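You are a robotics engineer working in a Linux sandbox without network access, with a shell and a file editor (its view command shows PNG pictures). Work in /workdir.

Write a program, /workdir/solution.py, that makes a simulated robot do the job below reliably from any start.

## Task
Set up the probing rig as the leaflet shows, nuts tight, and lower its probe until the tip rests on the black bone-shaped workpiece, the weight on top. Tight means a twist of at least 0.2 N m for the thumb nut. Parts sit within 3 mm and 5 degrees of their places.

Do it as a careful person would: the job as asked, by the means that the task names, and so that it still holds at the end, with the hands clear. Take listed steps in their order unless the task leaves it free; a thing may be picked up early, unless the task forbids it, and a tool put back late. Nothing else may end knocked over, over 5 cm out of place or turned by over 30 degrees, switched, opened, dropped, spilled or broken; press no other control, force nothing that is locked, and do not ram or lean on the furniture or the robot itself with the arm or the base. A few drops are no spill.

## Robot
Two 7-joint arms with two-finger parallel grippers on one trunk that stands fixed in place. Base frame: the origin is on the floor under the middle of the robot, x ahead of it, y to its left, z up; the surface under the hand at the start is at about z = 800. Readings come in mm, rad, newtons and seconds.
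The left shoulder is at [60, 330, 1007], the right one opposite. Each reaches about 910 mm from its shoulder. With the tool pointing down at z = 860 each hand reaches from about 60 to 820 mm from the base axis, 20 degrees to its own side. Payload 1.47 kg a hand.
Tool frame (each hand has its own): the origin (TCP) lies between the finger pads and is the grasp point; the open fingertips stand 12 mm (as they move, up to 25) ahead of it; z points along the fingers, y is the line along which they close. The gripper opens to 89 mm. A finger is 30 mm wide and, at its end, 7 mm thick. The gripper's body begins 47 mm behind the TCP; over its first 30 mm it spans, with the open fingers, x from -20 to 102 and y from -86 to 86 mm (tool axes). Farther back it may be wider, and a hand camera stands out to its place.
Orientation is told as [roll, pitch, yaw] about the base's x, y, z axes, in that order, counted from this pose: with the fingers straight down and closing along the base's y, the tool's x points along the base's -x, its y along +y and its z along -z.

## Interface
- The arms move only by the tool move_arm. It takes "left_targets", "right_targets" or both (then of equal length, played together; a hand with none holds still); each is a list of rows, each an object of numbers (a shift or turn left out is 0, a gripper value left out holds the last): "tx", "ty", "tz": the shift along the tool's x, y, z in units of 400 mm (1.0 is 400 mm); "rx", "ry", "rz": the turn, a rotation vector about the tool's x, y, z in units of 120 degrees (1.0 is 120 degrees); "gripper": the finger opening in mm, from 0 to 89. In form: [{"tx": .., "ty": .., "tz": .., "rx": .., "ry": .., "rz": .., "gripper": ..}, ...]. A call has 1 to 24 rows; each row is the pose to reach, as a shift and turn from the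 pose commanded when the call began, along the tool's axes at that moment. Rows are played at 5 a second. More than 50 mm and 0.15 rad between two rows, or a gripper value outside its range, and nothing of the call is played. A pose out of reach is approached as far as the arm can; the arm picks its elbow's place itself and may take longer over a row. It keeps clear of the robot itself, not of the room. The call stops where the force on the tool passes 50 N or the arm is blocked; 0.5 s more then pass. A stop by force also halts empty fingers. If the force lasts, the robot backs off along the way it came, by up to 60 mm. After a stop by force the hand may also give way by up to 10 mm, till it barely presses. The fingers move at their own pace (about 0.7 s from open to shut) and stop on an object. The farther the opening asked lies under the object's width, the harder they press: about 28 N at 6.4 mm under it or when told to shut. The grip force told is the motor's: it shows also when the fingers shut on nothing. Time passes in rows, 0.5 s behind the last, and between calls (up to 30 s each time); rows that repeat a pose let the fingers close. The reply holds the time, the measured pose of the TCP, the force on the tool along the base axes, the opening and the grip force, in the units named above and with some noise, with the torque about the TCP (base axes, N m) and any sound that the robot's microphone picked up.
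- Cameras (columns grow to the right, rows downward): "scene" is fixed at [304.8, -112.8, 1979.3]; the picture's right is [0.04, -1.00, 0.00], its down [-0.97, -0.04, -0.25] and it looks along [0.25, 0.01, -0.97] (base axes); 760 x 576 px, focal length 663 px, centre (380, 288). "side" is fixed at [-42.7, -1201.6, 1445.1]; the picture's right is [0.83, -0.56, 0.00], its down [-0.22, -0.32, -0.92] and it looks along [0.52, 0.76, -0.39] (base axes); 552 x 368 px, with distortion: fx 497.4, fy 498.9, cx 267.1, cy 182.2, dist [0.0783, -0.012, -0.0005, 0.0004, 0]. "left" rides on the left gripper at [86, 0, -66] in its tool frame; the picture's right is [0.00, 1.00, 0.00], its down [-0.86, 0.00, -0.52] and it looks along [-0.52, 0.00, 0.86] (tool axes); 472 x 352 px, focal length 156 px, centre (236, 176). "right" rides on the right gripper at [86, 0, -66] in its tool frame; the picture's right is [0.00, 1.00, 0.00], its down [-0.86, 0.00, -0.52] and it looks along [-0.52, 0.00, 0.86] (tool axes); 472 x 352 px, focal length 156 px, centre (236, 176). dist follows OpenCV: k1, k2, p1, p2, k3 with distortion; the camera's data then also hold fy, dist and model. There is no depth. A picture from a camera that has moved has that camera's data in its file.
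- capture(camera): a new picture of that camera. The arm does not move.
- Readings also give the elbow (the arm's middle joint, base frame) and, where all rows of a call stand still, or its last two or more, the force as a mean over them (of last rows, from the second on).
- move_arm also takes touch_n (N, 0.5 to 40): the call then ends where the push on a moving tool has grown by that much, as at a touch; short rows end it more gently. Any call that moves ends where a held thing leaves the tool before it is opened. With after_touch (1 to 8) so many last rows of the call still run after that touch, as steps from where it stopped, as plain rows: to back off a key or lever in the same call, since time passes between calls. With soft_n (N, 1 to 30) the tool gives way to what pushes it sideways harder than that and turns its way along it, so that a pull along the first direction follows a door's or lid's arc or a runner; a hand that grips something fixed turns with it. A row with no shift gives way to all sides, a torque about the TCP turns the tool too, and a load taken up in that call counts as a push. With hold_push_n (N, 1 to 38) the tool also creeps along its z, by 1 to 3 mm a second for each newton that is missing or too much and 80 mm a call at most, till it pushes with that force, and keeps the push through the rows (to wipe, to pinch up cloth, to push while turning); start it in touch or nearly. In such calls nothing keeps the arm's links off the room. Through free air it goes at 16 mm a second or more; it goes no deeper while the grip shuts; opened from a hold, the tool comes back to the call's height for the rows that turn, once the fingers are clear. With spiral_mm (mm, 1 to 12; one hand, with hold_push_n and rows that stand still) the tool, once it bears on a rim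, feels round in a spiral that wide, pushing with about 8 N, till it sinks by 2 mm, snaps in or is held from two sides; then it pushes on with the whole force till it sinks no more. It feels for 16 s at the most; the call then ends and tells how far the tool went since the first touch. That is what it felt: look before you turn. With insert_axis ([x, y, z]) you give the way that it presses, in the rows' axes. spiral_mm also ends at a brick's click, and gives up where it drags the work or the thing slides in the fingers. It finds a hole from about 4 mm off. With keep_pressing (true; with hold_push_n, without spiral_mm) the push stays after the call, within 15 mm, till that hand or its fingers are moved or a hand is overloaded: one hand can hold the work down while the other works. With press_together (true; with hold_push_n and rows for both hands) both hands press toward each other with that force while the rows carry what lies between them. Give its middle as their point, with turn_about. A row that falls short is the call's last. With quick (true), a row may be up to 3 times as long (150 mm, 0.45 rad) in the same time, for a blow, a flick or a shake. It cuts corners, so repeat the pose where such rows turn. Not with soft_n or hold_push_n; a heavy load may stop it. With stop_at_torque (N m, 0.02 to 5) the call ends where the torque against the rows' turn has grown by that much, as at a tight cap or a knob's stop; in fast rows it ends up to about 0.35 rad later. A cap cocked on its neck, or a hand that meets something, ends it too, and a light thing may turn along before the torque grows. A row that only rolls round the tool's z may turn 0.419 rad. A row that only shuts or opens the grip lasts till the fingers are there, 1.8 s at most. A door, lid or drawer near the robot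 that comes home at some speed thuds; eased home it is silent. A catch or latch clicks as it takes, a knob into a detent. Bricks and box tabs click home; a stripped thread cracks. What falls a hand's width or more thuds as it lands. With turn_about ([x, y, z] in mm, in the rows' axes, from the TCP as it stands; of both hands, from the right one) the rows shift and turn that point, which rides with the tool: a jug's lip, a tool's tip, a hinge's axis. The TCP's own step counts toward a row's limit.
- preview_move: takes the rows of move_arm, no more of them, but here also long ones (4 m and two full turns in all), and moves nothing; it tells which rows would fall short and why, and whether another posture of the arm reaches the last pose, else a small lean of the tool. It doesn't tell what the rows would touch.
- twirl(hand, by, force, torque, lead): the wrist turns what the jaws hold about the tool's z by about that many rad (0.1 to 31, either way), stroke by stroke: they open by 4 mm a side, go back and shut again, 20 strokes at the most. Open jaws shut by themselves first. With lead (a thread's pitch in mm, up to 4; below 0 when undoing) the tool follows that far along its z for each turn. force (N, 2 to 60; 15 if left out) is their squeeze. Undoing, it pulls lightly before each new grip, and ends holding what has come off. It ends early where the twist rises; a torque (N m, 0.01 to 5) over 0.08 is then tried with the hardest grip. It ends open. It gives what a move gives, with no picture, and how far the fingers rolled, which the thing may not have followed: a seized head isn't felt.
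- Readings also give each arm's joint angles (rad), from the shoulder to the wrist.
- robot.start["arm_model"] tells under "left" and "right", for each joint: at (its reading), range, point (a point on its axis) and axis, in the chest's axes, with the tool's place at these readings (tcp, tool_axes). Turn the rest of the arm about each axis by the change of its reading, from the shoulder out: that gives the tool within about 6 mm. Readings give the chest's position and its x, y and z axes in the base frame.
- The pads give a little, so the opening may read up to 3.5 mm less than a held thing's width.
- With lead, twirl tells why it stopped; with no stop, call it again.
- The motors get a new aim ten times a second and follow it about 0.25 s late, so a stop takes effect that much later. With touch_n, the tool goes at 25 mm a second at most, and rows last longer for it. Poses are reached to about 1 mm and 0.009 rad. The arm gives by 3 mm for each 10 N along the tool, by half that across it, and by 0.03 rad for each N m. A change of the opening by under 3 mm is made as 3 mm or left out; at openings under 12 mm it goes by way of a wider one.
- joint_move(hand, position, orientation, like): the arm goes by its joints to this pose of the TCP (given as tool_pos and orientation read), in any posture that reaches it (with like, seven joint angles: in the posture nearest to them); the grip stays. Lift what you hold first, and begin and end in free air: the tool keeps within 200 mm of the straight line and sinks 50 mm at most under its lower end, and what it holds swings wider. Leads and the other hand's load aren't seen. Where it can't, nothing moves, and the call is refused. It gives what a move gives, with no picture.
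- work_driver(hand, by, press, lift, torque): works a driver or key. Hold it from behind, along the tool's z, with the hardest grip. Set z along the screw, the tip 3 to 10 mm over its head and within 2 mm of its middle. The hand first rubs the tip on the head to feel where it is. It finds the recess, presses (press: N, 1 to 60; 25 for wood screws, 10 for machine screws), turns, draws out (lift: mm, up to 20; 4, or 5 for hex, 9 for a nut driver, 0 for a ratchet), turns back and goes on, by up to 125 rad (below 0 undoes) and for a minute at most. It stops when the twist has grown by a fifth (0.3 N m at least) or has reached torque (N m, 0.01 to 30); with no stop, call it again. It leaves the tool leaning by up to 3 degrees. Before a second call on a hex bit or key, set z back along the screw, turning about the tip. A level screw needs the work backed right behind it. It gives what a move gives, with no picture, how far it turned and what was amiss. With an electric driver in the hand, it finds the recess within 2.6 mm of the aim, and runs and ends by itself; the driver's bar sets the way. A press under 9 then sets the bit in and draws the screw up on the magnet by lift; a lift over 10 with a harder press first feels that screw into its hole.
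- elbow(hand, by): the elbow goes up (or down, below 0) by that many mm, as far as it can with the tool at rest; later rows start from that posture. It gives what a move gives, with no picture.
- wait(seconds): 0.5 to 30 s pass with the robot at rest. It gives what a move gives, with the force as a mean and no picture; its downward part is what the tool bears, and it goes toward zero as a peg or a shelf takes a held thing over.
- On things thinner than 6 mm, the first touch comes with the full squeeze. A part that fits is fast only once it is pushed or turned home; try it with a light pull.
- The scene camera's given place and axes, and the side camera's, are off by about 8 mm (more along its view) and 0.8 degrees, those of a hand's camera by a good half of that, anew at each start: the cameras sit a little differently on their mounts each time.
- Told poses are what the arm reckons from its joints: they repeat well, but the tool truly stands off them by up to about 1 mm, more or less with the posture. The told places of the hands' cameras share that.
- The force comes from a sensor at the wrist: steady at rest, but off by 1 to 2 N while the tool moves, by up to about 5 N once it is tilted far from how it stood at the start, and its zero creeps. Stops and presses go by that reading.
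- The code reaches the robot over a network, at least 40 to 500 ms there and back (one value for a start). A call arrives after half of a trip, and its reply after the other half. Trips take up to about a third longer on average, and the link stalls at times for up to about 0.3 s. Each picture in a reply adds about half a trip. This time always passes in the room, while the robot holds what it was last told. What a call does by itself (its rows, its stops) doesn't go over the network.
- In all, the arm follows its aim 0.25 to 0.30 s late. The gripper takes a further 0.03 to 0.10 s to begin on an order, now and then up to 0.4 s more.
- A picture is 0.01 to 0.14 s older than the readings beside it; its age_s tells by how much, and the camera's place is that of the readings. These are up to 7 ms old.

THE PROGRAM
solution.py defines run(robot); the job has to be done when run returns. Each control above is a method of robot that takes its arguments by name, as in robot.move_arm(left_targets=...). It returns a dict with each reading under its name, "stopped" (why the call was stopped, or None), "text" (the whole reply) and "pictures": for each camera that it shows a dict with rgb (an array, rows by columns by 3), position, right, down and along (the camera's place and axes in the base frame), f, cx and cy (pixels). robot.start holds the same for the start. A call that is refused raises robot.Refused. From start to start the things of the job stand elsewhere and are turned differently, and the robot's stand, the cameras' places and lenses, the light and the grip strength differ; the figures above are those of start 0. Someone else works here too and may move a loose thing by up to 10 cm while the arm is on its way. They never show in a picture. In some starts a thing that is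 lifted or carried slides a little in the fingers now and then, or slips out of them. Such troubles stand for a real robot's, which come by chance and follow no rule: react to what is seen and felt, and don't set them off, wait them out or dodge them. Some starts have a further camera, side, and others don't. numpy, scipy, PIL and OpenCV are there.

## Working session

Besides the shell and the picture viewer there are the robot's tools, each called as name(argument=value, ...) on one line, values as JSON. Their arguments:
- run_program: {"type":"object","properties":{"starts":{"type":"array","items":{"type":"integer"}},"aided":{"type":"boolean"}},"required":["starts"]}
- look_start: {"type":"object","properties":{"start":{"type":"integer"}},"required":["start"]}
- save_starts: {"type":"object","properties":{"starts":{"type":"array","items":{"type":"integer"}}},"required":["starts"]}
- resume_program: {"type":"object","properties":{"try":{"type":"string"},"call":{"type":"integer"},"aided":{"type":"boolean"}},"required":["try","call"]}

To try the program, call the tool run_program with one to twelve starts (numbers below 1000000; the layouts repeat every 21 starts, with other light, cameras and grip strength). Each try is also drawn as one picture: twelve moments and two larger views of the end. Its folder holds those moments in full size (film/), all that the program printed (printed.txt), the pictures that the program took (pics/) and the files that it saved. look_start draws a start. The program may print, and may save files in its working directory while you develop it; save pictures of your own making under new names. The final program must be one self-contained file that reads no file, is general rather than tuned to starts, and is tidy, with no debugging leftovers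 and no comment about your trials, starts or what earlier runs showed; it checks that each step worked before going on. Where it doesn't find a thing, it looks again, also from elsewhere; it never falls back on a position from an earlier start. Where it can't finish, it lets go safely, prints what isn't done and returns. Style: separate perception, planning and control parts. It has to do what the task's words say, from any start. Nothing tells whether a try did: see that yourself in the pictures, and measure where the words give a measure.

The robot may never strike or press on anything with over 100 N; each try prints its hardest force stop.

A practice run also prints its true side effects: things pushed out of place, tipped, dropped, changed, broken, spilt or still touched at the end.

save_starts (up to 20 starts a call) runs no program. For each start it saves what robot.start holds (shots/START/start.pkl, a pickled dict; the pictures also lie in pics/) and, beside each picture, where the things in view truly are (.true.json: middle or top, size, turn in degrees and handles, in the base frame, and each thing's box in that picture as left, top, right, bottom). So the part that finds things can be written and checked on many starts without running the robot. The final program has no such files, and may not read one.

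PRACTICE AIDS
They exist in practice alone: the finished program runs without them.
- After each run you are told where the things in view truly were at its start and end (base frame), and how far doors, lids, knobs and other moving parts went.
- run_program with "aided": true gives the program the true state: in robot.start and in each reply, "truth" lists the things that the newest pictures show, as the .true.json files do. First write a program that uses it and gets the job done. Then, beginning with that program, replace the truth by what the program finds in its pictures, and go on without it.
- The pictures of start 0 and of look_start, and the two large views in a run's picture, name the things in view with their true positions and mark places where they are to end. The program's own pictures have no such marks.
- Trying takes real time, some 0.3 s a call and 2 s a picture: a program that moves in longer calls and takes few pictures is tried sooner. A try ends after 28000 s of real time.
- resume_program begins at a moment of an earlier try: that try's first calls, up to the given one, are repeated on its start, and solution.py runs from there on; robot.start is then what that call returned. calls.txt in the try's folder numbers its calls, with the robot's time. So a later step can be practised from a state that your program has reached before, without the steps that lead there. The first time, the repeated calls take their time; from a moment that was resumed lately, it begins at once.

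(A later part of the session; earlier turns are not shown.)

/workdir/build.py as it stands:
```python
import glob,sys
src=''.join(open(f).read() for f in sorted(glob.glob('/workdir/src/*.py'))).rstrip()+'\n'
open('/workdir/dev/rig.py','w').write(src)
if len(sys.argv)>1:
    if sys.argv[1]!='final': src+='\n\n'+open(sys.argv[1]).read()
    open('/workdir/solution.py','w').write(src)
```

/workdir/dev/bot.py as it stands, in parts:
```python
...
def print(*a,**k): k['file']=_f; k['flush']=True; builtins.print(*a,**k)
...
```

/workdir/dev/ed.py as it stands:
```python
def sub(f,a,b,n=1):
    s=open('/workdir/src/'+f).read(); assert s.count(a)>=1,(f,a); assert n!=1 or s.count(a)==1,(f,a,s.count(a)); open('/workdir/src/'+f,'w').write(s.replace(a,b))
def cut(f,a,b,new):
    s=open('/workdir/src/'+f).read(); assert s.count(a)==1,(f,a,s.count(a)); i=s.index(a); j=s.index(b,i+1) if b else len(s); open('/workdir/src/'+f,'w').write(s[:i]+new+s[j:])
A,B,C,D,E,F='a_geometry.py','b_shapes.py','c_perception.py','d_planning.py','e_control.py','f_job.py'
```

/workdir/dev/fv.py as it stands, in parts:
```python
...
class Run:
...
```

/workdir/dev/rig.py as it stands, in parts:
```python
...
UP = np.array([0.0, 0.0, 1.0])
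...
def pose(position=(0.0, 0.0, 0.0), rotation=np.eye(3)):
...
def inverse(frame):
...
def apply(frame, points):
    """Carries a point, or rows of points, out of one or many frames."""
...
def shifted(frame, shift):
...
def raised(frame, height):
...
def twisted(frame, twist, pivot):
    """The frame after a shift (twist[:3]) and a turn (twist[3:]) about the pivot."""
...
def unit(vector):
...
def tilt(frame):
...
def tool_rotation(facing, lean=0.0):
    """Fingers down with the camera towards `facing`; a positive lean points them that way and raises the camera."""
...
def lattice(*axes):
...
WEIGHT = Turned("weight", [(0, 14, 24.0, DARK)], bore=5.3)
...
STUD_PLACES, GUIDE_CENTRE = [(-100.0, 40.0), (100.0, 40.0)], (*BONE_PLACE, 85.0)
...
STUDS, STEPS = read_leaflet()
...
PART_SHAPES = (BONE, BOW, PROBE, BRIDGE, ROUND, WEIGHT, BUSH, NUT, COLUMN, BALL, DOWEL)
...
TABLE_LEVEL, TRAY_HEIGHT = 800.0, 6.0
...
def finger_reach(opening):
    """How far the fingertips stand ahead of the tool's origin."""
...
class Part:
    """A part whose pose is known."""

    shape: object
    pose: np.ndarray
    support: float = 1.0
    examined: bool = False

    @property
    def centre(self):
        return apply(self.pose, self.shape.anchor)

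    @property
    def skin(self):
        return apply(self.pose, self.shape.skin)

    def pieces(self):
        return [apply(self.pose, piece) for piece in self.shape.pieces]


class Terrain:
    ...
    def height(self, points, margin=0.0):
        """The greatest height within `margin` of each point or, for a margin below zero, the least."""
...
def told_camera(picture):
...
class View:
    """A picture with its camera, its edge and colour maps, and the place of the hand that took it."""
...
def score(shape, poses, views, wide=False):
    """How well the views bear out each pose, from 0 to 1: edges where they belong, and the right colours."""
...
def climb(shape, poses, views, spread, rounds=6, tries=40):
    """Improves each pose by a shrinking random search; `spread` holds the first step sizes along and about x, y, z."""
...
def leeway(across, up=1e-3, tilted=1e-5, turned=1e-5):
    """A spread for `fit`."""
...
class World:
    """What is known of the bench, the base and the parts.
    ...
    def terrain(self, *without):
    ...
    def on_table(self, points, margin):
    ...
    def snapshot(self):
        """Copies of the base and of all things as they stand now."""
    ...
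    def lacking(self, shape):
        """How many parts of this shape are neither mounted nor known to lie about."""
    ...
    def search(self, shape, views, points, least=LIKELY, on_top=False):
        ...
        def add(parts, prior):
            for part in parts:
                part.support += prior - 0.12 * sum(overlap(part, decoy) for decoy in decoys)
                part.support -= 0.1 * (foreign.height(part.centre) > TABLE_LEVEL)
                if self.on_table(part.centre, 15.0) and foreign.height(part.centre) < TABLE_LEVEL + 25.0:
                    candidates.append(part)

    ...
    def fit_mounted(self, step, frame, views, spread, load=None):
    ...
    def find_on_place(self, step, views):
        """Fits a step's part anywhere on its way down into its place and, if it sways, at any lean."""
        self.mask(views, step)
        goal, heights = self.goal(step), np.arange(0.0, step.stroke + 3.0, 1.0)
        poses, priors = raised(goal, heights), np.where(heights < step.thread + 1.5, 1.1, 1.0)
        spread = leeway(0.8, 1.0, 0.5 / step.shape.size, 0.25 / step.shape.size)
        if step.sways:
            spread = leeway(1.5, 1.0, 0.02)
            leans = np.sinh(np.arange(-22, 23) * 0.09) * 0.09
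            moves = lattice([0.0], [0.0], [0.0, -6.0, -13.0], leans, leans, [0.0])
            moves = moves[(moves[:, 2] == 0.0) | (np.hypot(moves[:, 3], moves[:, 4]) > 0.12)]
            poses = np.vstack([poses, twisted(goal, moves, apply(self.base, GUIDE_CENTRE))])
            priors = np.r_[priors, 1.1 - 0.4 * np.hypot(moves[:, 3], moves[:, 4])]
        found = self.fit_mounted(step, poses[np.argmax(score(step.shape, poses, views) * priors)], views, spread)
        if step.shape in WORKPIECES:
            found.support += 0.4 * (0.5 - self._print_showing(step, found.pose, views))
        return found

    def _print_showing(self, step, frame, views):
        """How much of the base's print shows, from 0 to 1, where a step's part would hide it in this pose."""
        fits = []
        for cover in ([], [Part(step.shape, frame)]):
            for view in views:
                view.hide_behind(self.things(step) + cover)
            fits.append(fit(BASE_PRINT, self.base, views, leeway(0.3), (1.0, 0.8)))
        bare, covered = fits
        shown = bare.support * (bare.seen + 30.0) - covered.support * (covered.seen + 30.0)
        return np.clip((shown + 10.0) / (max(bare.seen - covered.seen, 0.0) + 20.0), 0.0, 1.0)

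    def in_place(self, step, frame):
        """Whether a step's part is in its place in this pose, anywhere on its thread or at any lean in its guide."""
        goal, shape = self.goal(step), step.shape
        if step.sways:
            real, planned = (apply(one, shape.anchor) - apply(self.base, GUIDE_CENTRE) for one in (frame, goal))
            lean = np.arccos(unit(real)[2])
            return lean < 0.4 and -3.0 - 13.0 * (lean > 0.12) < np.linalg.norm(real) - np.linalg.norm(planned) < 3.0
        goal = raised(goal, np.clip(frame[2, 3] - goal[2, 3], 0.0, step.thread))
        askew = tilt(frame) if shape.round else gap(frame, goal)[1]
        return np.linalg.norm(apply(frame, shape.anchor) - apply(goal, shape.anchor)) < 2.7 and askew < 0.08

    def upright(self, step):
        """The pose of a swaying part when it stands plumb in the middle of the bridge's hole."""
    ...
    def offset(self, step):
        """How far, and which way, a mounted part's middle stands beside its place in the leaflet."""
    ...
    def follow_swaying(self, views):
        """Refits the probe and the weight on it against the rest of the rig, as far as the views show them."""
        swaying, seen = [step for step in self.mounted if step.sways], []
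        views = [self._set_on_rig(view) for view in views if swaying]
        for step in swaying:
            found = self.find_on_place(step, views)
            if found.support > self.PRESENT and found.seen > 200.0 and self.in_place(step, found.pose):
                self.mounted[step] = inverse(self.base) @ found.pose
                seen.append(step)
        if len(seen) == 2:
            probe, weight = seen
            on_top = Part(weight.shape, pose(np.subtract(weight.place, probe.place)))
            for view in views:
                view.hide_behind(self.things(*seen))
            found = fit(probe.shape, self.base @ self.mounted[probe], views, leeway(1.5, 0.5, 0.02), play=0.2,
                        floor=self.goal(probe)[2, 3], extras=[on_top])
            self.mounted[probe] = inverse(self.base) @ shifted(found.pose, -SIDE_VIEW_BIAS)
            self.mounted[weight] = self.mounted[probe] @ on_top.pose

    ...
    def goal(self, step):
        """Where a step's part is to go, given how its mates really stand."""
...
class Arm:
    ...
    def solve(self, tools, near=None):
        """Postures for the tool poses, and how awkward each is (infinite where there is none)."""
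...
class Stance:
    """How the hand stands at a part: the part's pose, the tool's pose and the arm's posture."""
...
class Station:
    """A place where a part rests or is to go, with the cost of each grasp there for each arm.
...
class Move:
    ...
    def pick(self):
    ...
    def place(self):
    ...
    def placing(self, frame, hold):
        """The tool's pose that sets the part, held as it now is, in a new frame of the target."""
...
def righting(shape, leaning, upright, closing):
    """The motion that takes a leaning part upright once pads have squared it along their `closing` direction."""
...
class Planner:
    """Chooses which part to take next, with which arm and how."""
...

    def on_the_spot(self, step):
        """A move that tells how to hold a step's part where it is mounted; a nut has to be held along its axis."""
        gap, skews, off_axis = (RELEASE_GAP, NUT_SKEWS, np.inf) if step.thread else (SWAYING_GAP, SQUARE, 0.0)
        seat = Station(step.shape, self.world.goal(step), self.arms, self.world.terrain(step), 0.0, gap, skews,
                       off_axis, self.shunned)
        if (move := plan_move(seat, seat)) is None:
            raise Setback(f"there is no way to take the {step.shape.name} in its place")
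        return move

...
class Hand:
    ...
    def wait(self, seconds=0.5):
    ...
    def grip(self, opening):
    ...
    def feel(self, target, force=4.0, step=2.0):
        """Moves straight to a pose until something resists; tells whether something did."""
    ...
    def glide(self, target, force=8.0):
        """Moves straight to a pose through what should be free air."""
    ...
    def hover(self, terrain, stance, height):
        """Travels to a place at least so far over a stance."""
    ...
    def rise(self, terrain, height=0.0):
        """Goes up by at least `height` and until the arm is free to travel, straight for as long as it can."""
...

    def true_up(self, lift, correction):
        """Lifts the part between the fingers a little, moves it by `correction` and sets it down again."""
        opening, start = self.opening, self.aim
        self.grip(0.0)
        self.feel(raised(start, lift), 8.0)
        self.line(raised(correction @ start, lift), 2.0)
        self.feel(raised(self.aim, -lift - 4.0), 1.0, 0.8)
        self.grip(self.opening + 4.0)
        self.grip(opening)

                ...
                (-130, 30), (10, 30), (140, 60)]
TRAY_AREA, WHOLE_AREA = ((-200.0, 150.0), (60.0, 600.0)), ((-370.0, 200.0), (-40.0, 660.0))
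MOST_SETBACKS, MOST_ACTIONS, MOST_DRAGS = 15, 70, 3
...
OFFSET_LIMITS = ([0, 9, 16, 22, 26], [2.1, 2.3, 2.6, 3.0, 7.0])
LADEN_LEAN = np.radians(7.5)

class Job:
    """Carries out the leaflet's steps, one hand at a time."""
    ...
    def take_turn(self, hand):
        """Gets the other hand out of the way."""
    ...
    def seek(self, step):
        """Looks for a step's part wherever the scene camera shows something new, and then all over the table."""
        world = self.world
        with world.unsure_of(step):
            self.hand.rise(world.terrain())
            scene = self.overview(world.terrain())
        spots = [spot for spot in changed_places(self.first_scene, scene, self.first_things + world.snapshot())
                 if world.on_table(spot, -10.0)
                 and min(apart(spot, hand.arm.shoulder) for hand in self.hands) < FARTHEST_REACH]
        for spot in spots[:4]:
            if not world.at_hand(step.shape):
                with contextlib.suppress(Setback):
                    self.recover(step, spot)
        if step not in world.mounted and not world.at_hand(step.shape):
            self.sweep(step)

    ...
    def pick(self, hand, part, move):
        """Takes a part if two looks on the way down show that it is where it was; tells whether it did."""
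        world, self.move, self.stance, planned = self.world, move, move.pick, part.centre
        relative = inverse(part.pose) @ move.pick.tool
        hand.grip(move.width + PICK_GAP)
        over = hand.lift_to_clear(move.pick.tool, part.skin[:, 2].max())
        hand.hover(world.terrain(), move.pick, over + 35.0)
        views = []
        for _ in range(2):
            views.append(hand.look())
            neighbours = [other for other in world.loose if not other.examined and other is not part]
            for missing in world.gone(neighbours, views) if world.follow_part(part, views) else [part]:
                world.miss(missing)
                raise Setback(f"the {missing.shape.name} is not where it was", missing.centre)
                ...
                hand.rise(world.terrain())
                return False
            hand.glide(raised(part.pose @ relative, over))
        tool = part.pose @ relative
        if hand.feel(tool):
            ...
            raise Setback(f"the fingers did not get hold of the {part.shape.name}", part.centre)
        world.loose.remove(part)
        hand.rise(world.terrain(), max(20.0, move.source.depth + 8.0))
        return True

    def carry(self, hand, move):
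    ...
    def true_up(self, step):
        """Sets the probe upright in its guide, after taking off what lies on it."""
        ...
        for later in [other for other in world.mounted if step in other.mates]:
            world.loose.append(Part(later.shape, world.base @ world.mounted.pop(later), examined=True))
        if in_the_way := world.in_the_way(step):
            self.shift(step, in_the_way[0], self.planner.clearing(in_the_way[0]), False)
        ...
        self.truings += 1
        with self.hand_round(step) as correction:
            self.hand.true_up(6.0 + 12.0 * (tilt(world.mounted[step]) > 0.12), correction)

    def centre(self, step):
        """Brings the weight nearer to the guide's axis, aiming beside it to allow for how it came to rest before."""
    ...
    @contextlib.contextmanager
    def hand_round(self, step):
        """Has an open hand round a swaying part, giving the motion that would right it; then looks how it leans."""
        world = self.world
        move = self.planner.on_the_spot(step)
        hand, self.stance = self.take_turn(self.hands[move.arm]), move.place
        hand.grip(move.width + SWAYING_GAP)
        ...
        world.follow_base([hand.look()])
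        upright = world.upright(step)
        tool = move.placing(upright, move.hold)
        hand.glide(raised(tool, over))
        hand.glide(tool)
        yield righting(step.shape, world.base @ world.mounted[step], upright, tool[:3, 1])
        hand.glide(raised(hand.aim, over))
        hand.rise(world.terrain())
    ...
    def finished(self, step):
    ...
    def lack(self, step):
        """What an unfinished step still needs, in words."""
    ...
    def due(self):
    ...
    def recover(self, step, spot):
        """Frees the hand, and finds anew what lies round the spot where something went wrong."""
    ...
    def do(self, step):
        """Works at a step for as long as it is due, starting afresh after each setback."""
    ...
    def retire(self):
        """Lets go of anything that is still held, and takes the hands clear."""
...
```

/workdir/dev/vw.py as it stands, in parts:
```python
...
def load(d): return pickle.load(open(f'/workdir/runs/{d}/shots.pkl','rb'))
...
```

View /workdir/pics/a.png

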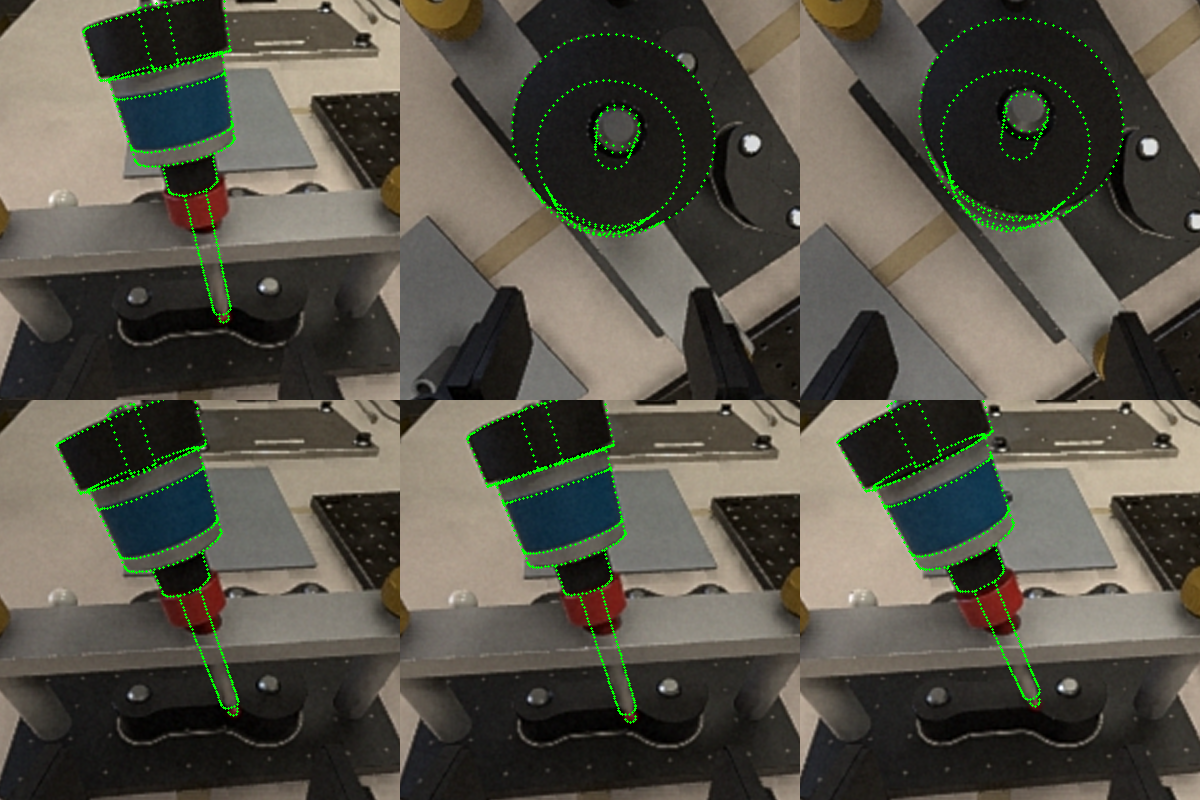

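```bash
cd /workdir && sed -n '/^class Grasps/,/^def free_spots/p' src/d_planning.py; sed -n '/^def righting/,/^class Planner/p' src/d_planning.py; grep -n "_GAP" src/d_planning.py | head -3; sed -n 468,482p src/d_planning.py
```

```text
class Grasps:
    """The ways to hold a shape: tool poses in its frame, with pinch points, widths and costs."""

    def __init__(self, shape):
        self.shape = shape
        rows = []
        for grip in shape.grips:
            facings = [grip.angle] if shape.round else [grip.angle, grip.angle + np.pi]
            leans = np.radians(np.arange(-175.0, 181.0, 5.0))
            for lean in leans[np.abs(leans) <= grip.most_lean]:
                for tool, height, cost in self._pad_places(grip, lean):
                    rows += [(pose([*grip.place, 0.0], about("z", facing)) @ tool, [*grip.place, height], grip.width,
                              grip.price + cost) for facing in facings]
        rows += [] if shape.round else self._by_the_faces()
        self.tools, self.pinches, self.widths, self.costs = (np.array(column) for column in zip(*rows))
        self.axial = (self.tools[:, 2, 2] < -0.999) & (apart(self.tools[:, :3, 3], np.zeros(3)) < 0.5)

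    def _by_the_faces(self):
        """Grasps on a flat part's rim with the pads on its two faces, for when it stands on its edge."""
        shape, rows = self.shape, []
        for point, tangent in zip(*walk(shape.outlines[0], 10.0)[:2]):
            rim, inward = np.r_[point, shape.height / 2], np.array([-tangent[1], tangent[0], 0.0])
            along, across, _ = np.abs(rim - shape.anchor)
            if along < 50.0 and abs(inward[1]) > 0.9:
                for angle, side in itertools.product((-0.5, 0.0, 0.5), (-1.0, 1.0)):
                    axis = about("z", angle) @ [0.0, np.sign(inward[1]), 0.0]
                    tool = pose(rim + 11.0 * inward - finger_reach(shape.height) * axis,
                                np.stack([np.cross(side * UP, axis), side * UP, axis], 1))
                    cost = 1.0 + along / 50 + (shape.breadth / 2 - across) / 6
                    rows.append((tool, rim + 5.0 * inward, shape.height, cost))
        return rows

    def _pad_places(self, grip, lean):
        """Places of the pads on the grip's line, each with the height of the contact and a cost for a weak hold."""
        tip, rotation = finger_reach(grip.width), tool_rotation(0.0, lean)
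        side = 1.0 if lean >= 0.0 else -1.0
        corners = np.array([[-15.0, 0.0, tip], [15.0, 0.0, tip]]) @ rotation.T
        line = at_height(np.zeros((1, 2)), 0.0) + np.outer(np.arange(grip.low + 0.5, grip.high), UP)
        centred = np.max(side * (corners[:, 0] - (tip - 9.0) * rotation[0, 2]))
        reaches = [centred] + [reach for reach in {4.4, min(9.0, grip.width / 2 - 1.6), grip.width / 2 - 1.6}
                               if self.shape.round and reach < centred - 1.0]
        step = 2.0 if grip.high - grip.low < 30.0 else 3.0
        lowest = 1.7 if abs(lean) < np.pi / 2 else self.shape.height - 1.7 - np.ptp(corners[:, 2])
        for reach in reaches:
            for level in np.arange(grip.low - 30.0 + (lowest - grip.low) % step, grip.high, step):
                tool = pose([side * (reach - np.max(side * corners[:, 0])), 0.0, level - corners[:, 2].min()], rotation)
                x, _, z = apply(inverse(tool), line).T
                inset = np.clip(np.minimum(15.0 - np.abs(x), np.minimum(tip - z, z - tip + 26.0)), 0.0, 5.0)
                firm = inset.sum() > (7.0 if abs(lean) > 1.9 else 11.0)
                if firm and apply(inverse(tool), self.shape.skin)[:, 2].min() > -38.0:
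                    height = inset @ line[:, 2] / inset.sum()
                    lever = np.linalg.norm(np.r_[grip.place, height] - self.shape.anchor)
                    yield tool, height, (20.0 + 0.4 * lever) / inset.sum() + 0.03 * abs(reach - centred)


grasps_of = functools.cache(Grasps)


def same_poses(shape, frame):
    """The poses in which a shape takes up the same room."""
    if not shape.round:
        return frame @ pose(np.zeros(3), about("z", [0.0, np.pi][:1 + shape.reversible]))
    across = unit(np.cross(UP, frame[:3, 2]) + [0.0, 1e-4, 0.0])
    across = unit(across - (across @ frame[:3, 2]) * frame[:3, 2])
    frame = pose(frame[:3, 3], np.stack([np.cross(across, frame[:3, 2]), across, frame[:3, 2]], 1))
    if abs(frame[2, 2]) > 0.9:
        rolls = np.arange(0.0, 360.0, 15.0)
    else:
        rolls = np.add.outer([0.0, 180.0], [0.0, -5.0, 5.0, -15.0, 15.0, -30.0, 30.0]).ravel()
    poses = frame @ pose(np.zeros(3), about("z", np.radians(rolls)))
    if shape.reversible and frame[2, 2] < 0.9:
        poses = np.vstack([poses, poses @ pose(shape.height * UP, about("x", np.pi))])
    return poses


@dataclass
class Stance:
    """How the hand stands at a part: the part's pose, the tool's pose and the arm's posture."""

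    part: np.ndarray
    tool: np.ndarray
    joints: np.ndarray


class Station:
    """A place where a part rests or is to go, with the cost of each grasp there for each arm.

    `depth` is how far the part has to go straight up to be free, and `gap` how much wider than the part the fingers
    open. Grasps that are not along the part's axis cost `off_axis` more, and so do tool poses near `shunned` ones."""

    def __init__(self, shape, frame, arms, terrain, depth, gap, skews=SQUARE, off_axis=0.0, shunned=()):
        self.frame, self.arms, self.terrain, self.depth, self.gap = frame, arms, terrain, depth, gap
        self.grasps = grasps = grasps_of(shape)
        skews, self.parts = np.array(skews), same_poses(shape, frame)
        pinches = np.einsum("gij,gj->gi", inverse(grasps.tools)[:, :3], at_height(grasps.pinches, 1.0))
        spins = turn(np.c_[skews[:, :2], np.zeros(len(skews))])
        about_pinches = pose(pinches[:, None] - np.einsum("sij,gj->gsi", spins, pinches), spins)
        self.holds = np.float32(grasps.tools[:, None] @ about_pinches)
        self.prices = np.float32(np.stack([self._first_sift(np.float32(part) @ self.holds, shunned) + skews[:, 2]
                                           for part in self.parts], 1))
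        self.prices[~grasps.axial] += off_axis
        self.floor = self.prices.min((1, 2))
        self.costs = np.full((len(arms), len(grasps.costs)), np.nan)
        self.stances = {}

    def _first_sift(self, tools, shunned):
        """A price for the hand's lean, or infinity where one of its outermost corners would plainly hit something."""
        leans = np.arccos(np.clip(-tools[..., 2, 2], -1.0, 1.0))
        camera_low = np.maximum(-tools[..., 2, 0], 0.0)
        prices = 0.8 * leans + 1.5 * camera_low ** 2 + 2.5 * np.maximum(leans - 0.9, 0.0) * (self.grasps.shape is PROBE)
        prices[(leans > 1.7) | (camera_low > 0.8)] = np.inf
        for width in np.unique(self.grasps.widths):
            chosen = np.isfinite(prices) & (self.grasps.widths == width)[:, None]
            corners = apply(tools[chosen], hand_corners(width, self.gap))
            prices[chosen] += np.where(self.terrain.headroom(corners, 1.5) > 1.2, 0.0, np.inf)
        for tool in shunned:
            prices += 1.5 * ((np.linalg.norm(tools[..., :3, 3] - tool[:3, 3], axis=-1) < 15.0)
                             & (np.sum(tools[..., :3, :3] * tool[:3, :3], (-1, -2)) > 2.8))
        return prices

    def rate(self, grasps):
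        """The costs of these grasps here, for each arm."""
        fresh = grasps[np.isnan(self.costs[0, grasps])]
        self.costs[:, fresh] = np.inf
        rows, parts, skews = np.nonzero(np.isfinite(self.prices[fresh]))
        rows = fresh[rows]
        tools, prices = self.parts[parts] @ self.holds[rows, skews], self.prices[rows, parts, skews]
        for width in np.unique(self.grasps.widths[rows]):
            same = self.grasps.widths[rows] == width
            prices[same] += np.maximum(*(crowding(self.terrain, tools[same], width + gap) for gap in (0.0, self.gap)))
        for number, arm in enumerate(self.arms):
            wrists = tools[:, :3, 3] - 247.0 * tools[:, :3, 2]
            near = np.flatnonzero(np.isfinite(prices) & (np.linalg.norm(wrists - arm.shoulder, axis=1) < 730.0))
            if not len(near):
                continue
            joints, awkward = arm.solve(tools[near])
            awkward = np.maximum(awkward, arm.solve(raised(tools[near], max(self.depth + 8.0, 30.0)), joints)[1])
            awkward[self.terrain.headroom(arm.forearm(joints), 19.5) < 10.0] = np.inf
            for k, posture, cost in zip(near, joints, prices[near] + 0.5 * awkward):
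                if cost < self.costs[number, rows[k]]:
                    self.costs[number, rows[k]] = cost
                    self.stances[number, rows[k]] = Stance(self.parts[parts[k]], tools[k].copy(), posture.copy())
        return self.costs[:, grasps]


@dataclass
class Move:
    """One arm takes a part from one station to another in one grasp."""

    cost: float
    arm: int
    grasp: int
    source: Station
    target: Station

    @property
    def pick(self):
        return self.source.stances[self.arm, self.grasp]

    @property
    def place(self):
        return self.target.stances[self.arm, self.grasp]

    @property
    def width(self):
        return self.source.grasps.widths[self.grasp]

    @property
    def hold(self):
        """The part's pose in the tool's frame."""
        return inverse(self.source.grasps.tools[self.grasp])

    def placing(self, frame, hold):
        """The tool's pose that sets the part, held as it now is, in a new frame of the target."""
        askew = self.hold @ inverse(self.place.part) @ self.place.tool
        return frame @ inverse(self.target.frame) @ self.place.part @ inverse(hold) @ askew


def plan_move(source, target, limit=np.inf):
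    """The cheapest move between two stations that costs less than `limit`, or None."""
    grasps = source.grasps
    floor = grasps.costs + source.floor + target.floor
    order = np.argsort(floor)
    best = None
    for batch in np.array_split(order, len(order) // 24 + 1):
        batch = batch[floor[batch] + 0.3 < limit]
        if not len(batch):
            break
        batch = batch[np.isfinite(source.rate(batch).min(0))]
        costs = grasps.costs[batch] + source.rate(batch) + target.rate(batch)
        if len(batch) and costs.min() < limit:
            arm, k = np.unravel_index(costs.argmin(), costs.shape)
            limit = costs.min()
            best = Move(limit, int(arm), int(batch[k]), source, target)
    return best


def free_spots(bench, terrain, arms, near, size, count=3):
def righting(shape, leaning, upright, closing):
    """The motion that takes a leaning part upright once pads have squared it along their `closing` direction."""
    head, axis = apply(leaning, shape.anchor), leaning[:3, 2]
    shift = (apply(upright, shape.anchor) - head) * [1.0, 1.0, 0.0]
    shift, axis = (vector - (vector @ closing) * closing for vector in (shift, axis))
    return twisted(np.eye(4), np.r_[shift, turn_vector(swing(unit(axis), UP))], head)


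class Planner:
8:PICK_GAP, RELEASE_GAP, SWAYING_GAP, TIPPING_GAP = 12.0, 9.0, 36.0, 58.0
427:    gap, rotations = RELEASE_GAP, np.eye(3)[None]
432:            gap, rotations = TIPPING_GAP, np.vstack([rotations @ about("x", side * slope) for side in (-1.0, 1.0)])
    """Straight shifts that are open to a part, each with a cost for how far it then still is from lying free.

    `snags` are places where it could not be grasped."""
    terrain, cell, half = world.terrain(part), 4.0, 70
    shifts = lattice(*[np.arange(-half, half + 1) * cell] * 2, [0.0])
    skin = part.skin[np.argsort(part.skin[:, 2])[:int(0.6 * len(part.skin))]]
    skins, centres = np.float32(skin[::len(skin) // 80 + 1] + shifts[:, None]), part.centre + shifts
    overlaps = -terrain.headroom(skins, -3.0).reshape(2 * half + 1, -1)
    border = 50.0 + part.shape.size / 2
    brink = ~world.on_table(centres, border) & world.on_table(part.centre, border)
    shut = (overlaps > max(overlaps[half, half], 0.0) + 1.5) | brink.reshape(overlaps.shape)
    reaches = np.min([apart(centres, arm.shoulder) for arm in arms], 0)
    cramped = np.maximum(np.maximum(reaches - EASY_REACH, NEAREST_REACH - reaches), 0.0) / 30
    for price, margin, height in CRAMPS:
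        cramped += price * (terrain.height(skins, margin).max(1) > terrain.height(centres) + height)
```

save_starts(starts=[199,189])

```text
shots/199: start.pkl, pics/000_scene.true.json, pics/000_right.true.json, pics/000_left.true.json, pics/000_side.true.json
shots/189: start.pkl, pics/000_scene.true.json, pics/000_right.true.json, pics/000_left.true.json, pics/000_side.true.json
```

```bash
cd /workdir && cp -r src src_old_10 && PYTHONPATH=dev python3 - <<'X'
from ed import *
# parts over the table's edge
sub(C,'''                part.support -= 0.1 * (foreign.height(part.centre) > TABLE_LEVEL)
                if self.on_table(part.centre, 15.0) and foreign.height(part.centre) < TABLE_LEVEL + 25.0:
''','''                part.support -= 0.1 * (foreign.height(part.centre) > TABLE_LEVEL or not self.on_table(part.centre, 15.0))
                if self.on_table(part.centre, -shape.size) and foreign.height(part.centre) < TABLE_LEVEL + 25.0:
'''.replace("                part.support -= 0.1 * (foreign.height(part.centre) > TABLE_LEVEL or not self.on_table(part.centre, 15.0))\n",
"                part.support -= 0.1 * (foreign.height(part.centre) > TABLE_LEVEL)\n                part.support -= 0.08 * (not self.on_table(part.centre, 15.0))\n"))
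sub(F,"world.on_table(spot, -10.0)","world.on_table(spot, -30.0)")
sub(F,"((-370.0, 200.0), (-40.0, 660.0))","((-402.0, 200.0), (-40.0, 692.0))")
# swaying parts
cut(C,'''            spread = leeway(1.5, 1.0, 0.02)
            leans =''','''        found = self.fit_mounted(step, poses[np.argmax''','''            spread, leaning = leeway(1.5, 1.0, 0.02), self._leaning_poses(step, views)
            poses, priors = np.vstack([poses, leaning]), np.r_[priors, 1.1 - 0.4 * tilt(leaning)]
''')
sub(C,'''    def _print_showing(self''','''    def _leaning_poses(self, step, views):
        """Poses of a swaying part at every slight lean, and the likeliest of those in which it has fallen and sunk."""
        leans = np.sinh(np.arange(-27, 28) * 0.09) * 0.09
        moves = lattice([0.0], [0.0], [0.0], leans, leans, [0.0])
        poses = twisted(self.upright(step), moves, apply(self.base, GUIDE_CENTRE))
        fallen = poses[(tilt(poses) > 0.12) & (tilt(poses) < 0.55), None] @ pose(np.outer([0.0, -6.0, -12.0], UP))
        fallen = fallen.reshape(-1, 4, 4)
        fallen = fallen[np.argsort(-score(step.shape, fallen, views, wide=True))[:4]]
        return np.vstack([poses[tilt(poses) < 0.16], climb(step.shape, fallen, views, leeway(1.0, 1.5, 0.02))[0]])

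    def _print_showing(self''')
sub(C,'''            real, planned = (apply(one, shape.anchor) - apply(self.base, GUIDE_CENTRE) for one in (frame, goal))
            lean = np.arccos(unit(real)[2])
            return lean < 0.4 and -3.0 - 13.0 * (lean > 0.12) < np.linalg.norm(real) - np.linalg.norm(planned) < 3.0
''','''            real = apply(frame, shape.anchor) - apply(self.base, GUIDE_CENTRE)
            lean, planned = np.arccos(unit(real)[2]), step.place[2] + shape.anchor[2] - GUIDE_CENTRE[2]
            return lean < 0.6 and -3.0 - 13.0 * (lean > 0.12) < np.linalg.norm(real) - planned < 3.0
''')
sub(C,'''        """Refits the probe and the weight on it against the rest of the rig, as far as the views show them."""
        swaying, seen = [step for step in self.mounted if step.sways], []
''','''        """Refits the probe and the weight against the rest of the rig, as far as the views show them.

        A weight that is not known to lie elsewhere is looked for on the probe."""
        swaying, seen = [step for step in self.mounted if step.sways], []
        swaying += [step for step in STEPS if set(step.mates) & set(swaying) and self.lacking(step.shape)]
''')
sub(B,'''    """A part whose pose is known."""
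''','''    """A part whose pose is known; one that is `engaged` on another has to be drawn so far along its axis to be free."""
''')
sub(B,"    examined: bool = False\n","    examined: bool = False\n    engaged: float = 0.0\n")
sub(D,'''    def on_the_spot(self, step):
        """A move that tells how to hold a step's part where it is mounted; a nut has to be held along its axis."""
''','''    def on_the_spot(self, step, slanting=False):
        """A move that tells how to hold a step's part in its place, or `slanting` as it now leans there.

        A nut has to be held along its axis."""
        frame = self.world.base @ self.world.mounted[step] if slanting else self.world.goal(step)
''')
sub(D,'''        seat = Station(step.shape, self.world.goal(step), self.arms, self.world.terrain(step), 0.0, gap, skews,
                       off_axis, self.shunned)
''','''        seat = Station(step.shape, frame, self.arms, self.world.terrain(step), 0.0, gap, skews, off_axis, self.shunned)
''')
sub(E,'''    def true_up(self, lift, correction):
        """Lifts the part between the fingers a little, moves it by `correction` and sets it down again."""
        opening, start = self.opening, self.aim
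        self.grip(0.0)
        self.feel(raised(start, lift), 8.0)
''','''    def true_up(self, lift, axis, correction):
        """Draws the part between the fingers up along `axis`, moves it by `correction` and sets it down again."""
        opening, start = self.opening, self.aim
        self.grip(0.0)
        self.feel(shifted(start, lift * axis), 8.0)
''')
sub(F,'''            world.loose.append(Part(later.shape, world.base @ world.mounted.pop(later), examined=True))
''','''            frame = world.base @ world.mounted.pop(later)
            world.loose.append(Part(later.shape, frame, examined=True, engaged=later.stroke))
''')
sub(F,'''        with self.hand_round(step) as correction:
            self.hand.true_up(6.0 + 12.0 * (tilt(world.mounted[step]) > 0.12), correction)
''','''        leaning = world.base @ world.mounted[step]
        fallen = tilt(leaning) > FALLEN_LEAN
        with self.hand_round(step, fallen) as correction:
            self.hand.true_up(6.0 + 12.0 * (tilt(leaning) > 0.12), leaning[:3, 2] if fallen else UP, correction)
''')
sub(F,'''    def hand_round(self, step):
        """Has an open hand round a swaying part, giving the motion that would right it; then looks how it leans."""
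        world = self.world
        move = self.planner.on_the_spot(step)
''','''    def hand_round(self, step, slanting=False):
        """Has an open hand round a swaying part, giving the motion that would right it; then looks how it leans.

        The hand stands as for the upright part, which the pads then square, unless it is to be `slanting` with it."""
        world = self.world
        move = self.planner.on_the_spot(step, slanting)
''')
sub(F,'''        upright = world.upright(step)
        tool = move.placing(upright, move.hold)
''','''        leaning, upright = world.base @ world.mounted[step], world.upright(step)
        tool = move.placing(leaning if slanting else upright, move.hold)
''')
sub(F,"        yield righting(step.shape, world.base @ world.mounted[step], upright, tool[:3, 1])\n","        yield righting(step.shape, leaning, upright, np.zeros(3) if slanting else tool[:3, 1])\n")
sub(F,"LADEN_LEAN = np.radians(7.5)","LADEN_LEAN, FALLEN_LEAN = np.radians(7.5), np.radians(11.0)")
sub(F,"        relative = inverse(part.pose) @ move.pick.tool\n","        relative, way_out = inverse(part.pose) @ move.pick.tool, part.pose[:3, 2] if part.engaged else UP\n")
sub(F,"            hand.glide(raised(part.pose @ relative, over))\n","            hand.glide(shifted(part.pose @ relative, over * way_out))\n")
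sub(F,'''        world.loose.remove(part)
        hand.rise(''','''        world.loose.remove(part)
        if part.engaged:
            hand.feel(shifted(hand.aim, part.engaged * way_out), 8.0)
        hand.rise(''')
X
python3 build.py && awk 'length>120' dev/rig.py; cd dev; python3 h1.py; time python3 h3.py; python3 g9.py
```

```text
bone [771. 361. 818.] t5 0.70; bowe [729. 188. 819.] t0 0.70; roun [659. 193. 819.] t0 0.71; datu [588. 120. 828.] t0 0.61; dowe [569. 434. 821.] t0 0.69; dowe [640. 418. 821.] t0 0.61; dowe [634. 292. 827.] t0 0.61; dowe [647. 147. 827.] t0 0.58; dowe [741. 288. 827.] t0 0.57; prob [ 663. -550.  821.] t90 0.61; brid [ 739. -326.  821.] t0 0.73; weig [ 544. -486.  807.] t0 0.68; guid [ 571. -254.  819.] t0 0.68; thum [ 688. -200.  814.] t0 0.70; thum [ 545. -194.  808.] t0 0.65; colu [ 676. -309.  842.] t0 0.63; colu [ 691. -392.  842.] t0 0.59; [662.37 -33.42 800.  ] 0.41612382696903083
[(832, 'r'), (836, 's'), (840, 'r'), (843, 'r'), (846, 'r'), (849, 'r'), (852, 'r'), (856, 'r'), (859, 'r'), (862, 'r'), (865, 'r'), (868, 'r'), (873, 'l'), (877, 'l'), (880, 'l'), (883, 'l'), (886, 'l'), (893, 'r'), (896, 'r'), (899, 'r')]
[ 610.01 -652.37  821.35] [ -56.85 -618.55   21.35] 0.6634988282169273 False
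[ 609.63 -652.64  821.17] [ -57.24 -618.82   21.17] 0.4214123915286549 False
[ 595.05 -639.67  821.51] [ -71.72 -605.75   21.51] 0.26481820444059934 True
[ 619.31 -659.28  821.83] [ -47.61 -625.53   21.83] 0.23792461419318944 False
weig [ 544. -486.  807.] t0 0.68; prob [ 610. -652.  821.] t91 0.57;
1146 sup 0.54 tilt 18.1 axis [ 0.16 -0.27] tip [-10.76  17.99  -6.63] at guide [ 0.29 -0.47] sunk 10.1
probe sup 0.49 seen 1555 tilt 21.2 lean 18.9 [-7.15 12.84 42.94] dr -10.6 True
weight sup 0.70 seen 300 tilt 17.4 lean 18.9 [-11.66  19.05  65.34] dr -13.6 True
1170 sup 0.56 tilt 18.3 axis [ 0.17 -0.27] tip [-11.26  17.52  -6.6 ] at guide [ 0.28 -0.81] sunk 10.1
probe sup 0.55 seen 971 tilt 16.3 lean 18.6 [-7.52 13.02 44.6 ] dr -8.9 True
weight sup 0.68 seen 909 tilt 17.4 lean 19.0 [-11.52  19.26  65.27] dr -13.3 True
1196 sup 0.47 tilt 19.8 axis [ 0.17 -0.29] tip [-11.64  20.44  -5.64] at guide [-0.02  0.22] sunk 9.7
probe sup 0.45 seen 1473 tilt 18.4 lean 19.6 [-7.66 13.57 43.72] dr -9.6 True
weight sup 0.62 seen 1520 tilt 18.8 lean 19.5 [-11.57  19.95  64.97] dr -13.9 True
1301 sup 0.59 tilt 21.5 axis [ 0.27 -0.24] tip [-17.19  16.15  -4.36] at guide [ 1.47 -0.41] sunk 9.1
probe sup 0.52 seen 1385 tilt 20.4 lean 23.2 [-14.44  12.24  44.11] dr -8.0 True
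weight sup 0.70 seen 282 tilt 21.8 lean 23.3 [-20.88  18.15  64.29] dr -14.3 True
1427 sup 0.59 tilt 21.2 axis [ 0.23 -0.28] tip [-14.74  18.25  -4.62] at guide [ 1.2  -0.63] sunk 9.3
probe sup 0.55 seen 1244 tilt 20.3 lean 22.6 [-12.06  13.83  44.02] dr -8.3 True
weight sup 0.68 seen 282 tilt 22.1 lean 22.7 [-17.59  20.24  64.17] dr -14.5 True
1647 sup 0.56 tilt 22.3 axis [ 0.32 -0.21] tip [-18.71  13.6   -0.74] at guide [1.84 0.26] sunk 5.6
probe sup 0.50 seen 1437 tilt 23.4 lean 24.0 [-17.41  10.91  46.06] dr -5.6 True
weight sup 0.71 seen 365 tilt 22.6 lean 23.6 [-25.19  15.11  67.11] dr -12.2 True
1678 sup 0.54 tilt 3.6 axis [ 0.02 -0.06] tip [-0.59  3.73 -0.72] at guide [0.37 0.15] sunk 0.8
probe sup 0.49 seen 1395 tilt 3.2 lean 3.4 [-1.58  2.83 55.39] dr -0.5 True
weight sup 0.64 seen 882 tilt 3.3 lean 4.4 [-1.87  5.57 77.18] dr -1.2 True
178 true [-1.9  0.2] 1.9 est [-2.9 -1.1] 3.1 err [-1.  -1.2] az [-50, 74, 87] d [148, 122, 122] h [49, 29, 29]
179 true [-0.4 -1.1] 1.1 est [-0.3 -0.4] 0.5 err [0.  0.7] az [-91, -79, 22] d [124, 125, 123] h [29, 28, 28]
180 true [-2.7 -0.9] 2.8 est [-1.6 -0.5] 1.7 err [1.1 0.4] az [-43, 80, 93] d [159, 130, 131] h [56, 36, 37]
181 true [1.  0.5] 1.1 est [0.9 0.2] 0.9 err [-0.1 -0.3] az [-85, -72, 50] d [116, 116, 145] h [27, 27, 47]
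182 true [-1.8 -0.6] 1.9 est [-2.3 -1. ] 2.5 err [-0.5 -0.3] az [-81, -24, 33] d [171, 126, 150] h [92, 26, 46]
183 true [-2.6 -1.8] 3.1 est [-2.  -1.3] 2.4 err [0.6 0.5] az [-49, 74, 86] d [150, 122, 122] h [45, 26, 25]
184 true [-3.1 -0.2] 3.1 est [-2.7 -0.4] 2.7 err [ 0.4 -0.2] az [-32, 25, 83] d [149, 120, 176] h [50, 30, 70]
185 true [-1.   1.9] 2.2 est [-1.2  1.8] 2.1 err [-0.2 -0.2] az [-87, -29, 27] d [127, 140, 115] h [62, 40, 20]
186 true [-2.6  0.3] 2.6 est [-3.2 -0.1] 3.2 err [-0.6 -0.3] az [-27, 32, 90] d [127, 114, 116] h [35, 54, 54]
187 true [ 0.4 -1.4] 1.5 est [ 0.2 -1.6] 1.7 err [-0.1 -0.2] az [-89, 12, 25] d [164, 120, 120] h [91, 26, 26]
188 true [-2.6 -0.9] 2.8 est [-2.4 -1.1] 2.6 err [ 0.2 -0.1] az [-84, -27, 31] d [180, 122, 148] h [72, 32, 52]
[-0.02 -0.13] [0.56 0.48]
real	0m14.262s
user	0m14.888s
sys	0m0.176s
```

```bash
cd /workdir && PYTHONPATH=dev python3 - <<'X'
from ed import *
sub(C,"-3.0 - 13.0 * (lean > 0.12)","-3.0 - 16.0 * (lean > 0.12)")
X
cat > dev/res.py <<'X'
import pickle, json
np.set_printoptions(precision=2,suppress=True,linewidth=220)
def resumed(robot,cfg):
    start=pickle.load(open(f"/workdir/shots/{cfg['start']}/start.pkl",'rb'))
    class Rec:
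        Refused=robot.Refused
        def __getattr__(s,n): return getattr(robot,n)
    Rec.start=start
    job=Job(Rec()); seats,nx,s=pickle.load(open(f"/workdir/dev/sv/{cfg['run']}.pkl",'rb'))
    SH={x.name:x for x in PART_SHAPES}
    pic=start['pictures']['scene']; job.first_scene=View(pic,told_camera(pic))
    w=job.world=World.__new__(World); w.base,w.bench,w.trays=s['base'],s['bench'],s['trays']; w.unexplored,w.decoys,w.missed=[],[],[]
    w.loose=[Part(SH[n],*r) for n,*r in s['loose']]; w.mounted={st:pose(st.place) for st in STUDS}; job.first_things=w.snapshot()
    w.loose=[p for p in w.loose if p.shape.name in cfg['loose']]
    for st in STEPS[:cfg['mounted']]: w.mounted[st]=pose(st.place)
    job.tightened=[st for st in w.mounted if st.thread]
    r=robot.wait(seconds=0.5)
    for h in job.hands: h.seat=seats[h.name]; h.reply=r; h.aim=h.tool
    job.hand=job.hands[cfg['hand']]; job.planner=Planner(w,[h.arm for h in job.hands]); job.base_home=w.base[:3,3]
    def state(): return ' '.join(f"{st.shape.name} tilt {np.degrees(tilt(w.mounted[st])):.1f} off {w.offset(st)[:2]} z{(w.mounted[st][2,3]-st.place[2]):.1f}" for st in w.mounted if st.sways)+' loose '+str([(p.shape.name,p.centre.round(0)) for p in w.loose])
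    for name in ('true_up','centre','pick','put_down','mount','recover','seek','nudge'):
        def wrap(f,name=name):
            def g(*a,**k):
                try: return f(*a,**k)
                finally: print(f"t{job.hand.reply['t']:.0f}",name,job.hand.name,state())
            return g
        setattr(job,name,wrap(getattr(job,name)))
    return job
def finish(job,stop=lambda job:False):
    try:
        for _ in range(25):
            if (step:=job.due()) and not stop(job): job.do(step)
    except job.troubles as trouble: print('Giving up',trouble)
def push_over(job,angle,top):
    """Test only: tips the probe over with the shut fingertips."""
    w=job.world; hand=job.take_turn(job.hands[1]); G=apply(w.base,GUIDE_CENTRE); d=w.base[:3,:3]@[np.cos(angle),np.sin(angle),0]
    hand.grip(0.0); face=np.arctan2(*(G-hand.arm.shoulder)[1::-1])
    tool=pose(G-d*52+(top+finger_reach(0.))*UP,tool_rotation(face)); j=hand.arm.solve(tool[None])[0][0]
    hand.hover(w.terrain(),Stance(tool,tool,j),40.); hand.glide(raised(tool,40)); hand.glide(tool)
    hand.feel(shifted(tool,d*32),5.,1.5); hand.glide(shifted(hand.aim,-d*20)); hand.glide(raised(hand.aim,50)); hand.rise(w.terrain()); hand.grip(70.)
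    job.recover(STEPS[16],G)
def run(robot):
    cfg=json.load(open('/workdir/cfg.json')); job=resumed(robot,cfg); w=job.world
    if cfg.get('spot'): 
        if cfg['mounted']==16: w.missed.append(Part(WEIGHT,w.goal(STEPS[16])))
        job.recover(STEPS[cfg['mounted']],np.array(cfg['spot'],float))
    job.stirrings=cfg.get('stirrings',0)
    finish(job)
    for angle in cfg.get('push',[]):
        print('PUSH',angle); push_over(job,np.radians(angle),cfg['top']); job.truings=0; job.stirrings=cfg.get('stirrings',0); job.planner.shunned=[]; finish(job)
    job.retire(); print([job.lack(s) for s in STEPS if not job.finished(s)])
X
echo '{"start":199,"run":"039_start199","loose":[],"mounted":16,"hand":1,"spot":[578,-63,900],"stirrings":24}' > cfg.json; python3 build.py dev/res.py
```

```text
(no output)
```

resume_program(try="039_start199", call=1157)

```text
start 199: the program ran to its end; ended at 2457 s after 341 calls; force stops 0; side effects: none; picture: runs/041_start199/film.png
truly, at the start (base frame, mm): probing base middle [578.0, -23.0, 858.0], turned 180.0 degrees; locating dowel middle [724.0, 259.0, 821.0], turned -112.0 degrees; locating dowel middle [531.0, 403.0, 827.0], turned 3.0 degrees; locating dowel middle [508.0, 304.0, 827.0], turned -71.0 degrees; locating dowel middle [506.0, 131.0, 827.0], turned 155.0 degrees; locating dowel middle [484.0, 205.0, 806.0], turned -105.0 degrees; bone-shaped workpiece middle [617.0, 390.0, 819.0], turned -143.0 degrees; bowed workpiece middle [678.0, 185.0, 819.0], turned -90.0 degrees; round workpiece middle [582.0, 187.0, 819.0], turned 158.0 degrees; datum ball middle [597.0, 253.0, 834.0], turned 8.0 degrees; bridge column middle [493.0, -486.0, 836.0], turned 1.0 degrees; bridge column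 middle [446.0, -251.0, 811.0], turned -92.0 degrees; probe bridge middle [685.0, -335.0, 822.0], turned -90.0 degrees; guide bush middle [586.0, -209.0, 818.0], turned 29.0 degrees; plunger probe middle [598.0, -318.0, 827.0], turned 126.0 degrees; probe weight middle [511.0, -362.0, 813.0], turned -99.0 degrees
truly, at the end (base frame, mm): probing base middle [578.0, -23.0, 858.0], turned 180.0 degrees; locating dowel middle [611.0, 28.0, 827.0], turned -143.0 degrees; locating dowel middle [671.0, 28.0, 827.0], turned -41.0 degrees; locating dowel middle [618.0, -63.0, 827.0], turned 135.0 degrees; locating dowel middle [538.0, -63.0, 827.0], turned 135.0 degrees; locating dowel middle [547.0, 22.0, 827.0], turned -34.0 degrees; bone-shaped workpiece middle [582.0, -63.0, 831.0], turned 180.0 degrees; bowed workpiece middle [641.0, 21.0, 831.0], turned -180.0 degrees; round workpiece middle [547.0, 22.0, 831.0], turned -173.0 degrees; datum ball middle [480.0, 22.0, 835.0], turned -22.0 degrees; bridge column middle [678.0, -64.0, 854.0], turned 46.0 degrees; bridge column middle [478.0, -62.0, 854.0], turned 91.0 degrees; probe bridge middle [578.0, -63.0, 896.0], turned 180.0 degrees; guide bush middle [577.0, -63.0, 904.0], turned 59.0 degrees; plunger probe middle [576.0, -63.0, 917.0], turned -102.0 degrees; probe weight middle [573.0, -64.0, 981.0], turned -145.0 degrees
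t1927 recover right probe tilt 15.0 off [-7.9 13.8] z-6.5 weight tilt 15.0 off [-10.4   19.02] z-11.0 loose []
t1949 pick right probe tilt 15.0 off [-7.9 13.8] z-6.5 loose []
t1965 put_down right probe tilt 15.0 off [-7.9 13.8] z-6.5 loose [('weight', array([322., 114., 807.]))]
t1965 true_up right probe tilt 15.0 off [-7.9 13.8] z-6.5 loose [('weight', array([322., 114., 807.]))]
t2027 true_up right probe tilt 12.1 off [-7.03  9.03] z0.1 loose [('weight', array([322., 114., 807.]))]
t2083 true_up right probe tilt 21.6 off [-18.01   7.89] z0.3 loose [('weight', array([322., 114., 807.]))]
t2137 true_up right probe tilt 20.7 off [-17.62   7.  ] z0.2 loose [('weight', array([322., 114., 807.]))]
t2193 true_up right probe tilt 13.4 off [-11.3   5.4] z0.2 loose [('weight', array([322., 114., 807.]))]
t2248 true_up right probe tilt 2.5 off [-2.75 -0.83] z0.1 loose [('weight', array([322., 114., 807.]))]
t2259 pick right probe tilt 2.5 off [-2.75 -0.83] z0.1 loose []
Trying again: the weight is not where it was
t2288 recover left probe tilt 2.5 off [-2.75 -0.83] z0.1 loose [('weight', array([273.,  85., 812.]))]
t2333 pick right probe tilt 2.5 off [-2.75 -0.83] z0.1 loose []
t2445 mount left probe tilt 2.6 off [-3.62 -0.65] z-0.1 weight tilt 2.6 off [-4.62 -0.85] z-0.3 loose []
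[]
```

```bash
cd /workdir/dev && python3 - <<'X'
from fv import *
R=Run('041_start199')
print(' '.join(f'{n}{c[0]}:{int(R.T.get(n,0))}' for n,c in R.P)[:1500])
X
head -3 ../runs/041_start199/calls.txt; awk '$2>1965 && $2<2085 {printf "%s:%s:%s ", $1,$2,substr($4,1,2)}' ../runs/041_start199/calls.txt
```

```text
1223r:1996 1230r:2011 1235r:2021 1238r:2024 1243r:2032 1248r:2039 1253r:2051 1256r:2055 1265r:2071 1268r:2079 1282l:2098 1299r:2131 1305r:2137 1308r:2144 1314l:2153 1332r:2189 1338r:2197 1341r:2201 1347l:2210 1364r:2244 1370r:2250 1373r:2258 1379l:2269 1396r:2295 1403r:2305 1406r:2309 1412l:2322 1429r:2345 1435r:2355 1438r:2358 1444r:2366 1451l:2380 1454l:2385 1457l:2393 1460l:2397 1463l:2399 1470l:2411 1473l:2414 1476l:2419 1483r:2428 1486r:2432 1494r:2445 1497r:2453 1505r:0 1508r:0 1514r:0 1520r:0 1523r:0 1529r:0 1533r:0 1541r:0 1545r:0 1550l:0 1555l:0 1563l:0 1566l:0
1 3.1 s joint_move
2 6.2 s joint_move
3 6.3 s capture
1207:1965.2:mo 1208:1967.0:jo 1209:1969.6:jo 1210:1972.2:jo 1211:1973.8:mo 1212:1976.3:jo 1213:1977.9:jo 1214:1979.0:wa 1215:1979.2:ca 1216:1981.0:mo 1217:1983.9:mo 1218:1985.4:mo 1219:1988.1:mo 1220:1990.8:mo 1221:1993.4:mo 1222:1995.1:mo 1223:1996.6:mo 1224:1997.9:mo 1225:1999.8:mo 1226:2001.8:jo 1227:2003.6:jo 1228:2006.0:jo 1229:2009.1:jo 1230:2011.1:jo 1231:2012.3:wa 1232:2012.4:ca 1233:2014.7:jo 1234:2018.5:jo 1235:2021.5:jo 1236:2023.1:jo 1237:2024.3:wa 1238:2024.4:ca 1239:2025.8:jo 1240:2026.9:wa 1241:2027.0:ca 1242:2030.9:jo 1243:2032.0:mo 1244:2034.4:jo 1245:2036.2:jo 1246:2037.3:wa 1247:2037.5:ca 1248:2039.3:mo 1249:2042.0:mo 1250:2044.0:mo 1251:2046.5:mo 1252:2049.0:mo 1253:2051.5:mo 1254:2052.6:mo 1255:2054.1:mo 1256:2055.4:mo 1257:2057.3:mo 1258:2060.0:jo 1259:2062.6:jo 1260:2065.0:jo 1261:2067.3:jo 1262:2068.6:jo 1263:2069.7:wa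 1264:2069.9:ca 1265:2071.7:jo 1266:2074.8:jo 1267:2077.8:jo 1268:2079.3:jo 1269:2080.5:wa 1270:2080.6:ca 1271:2081.9:jo 1272:2083.1:wa 1273:2083.2:ca 
```

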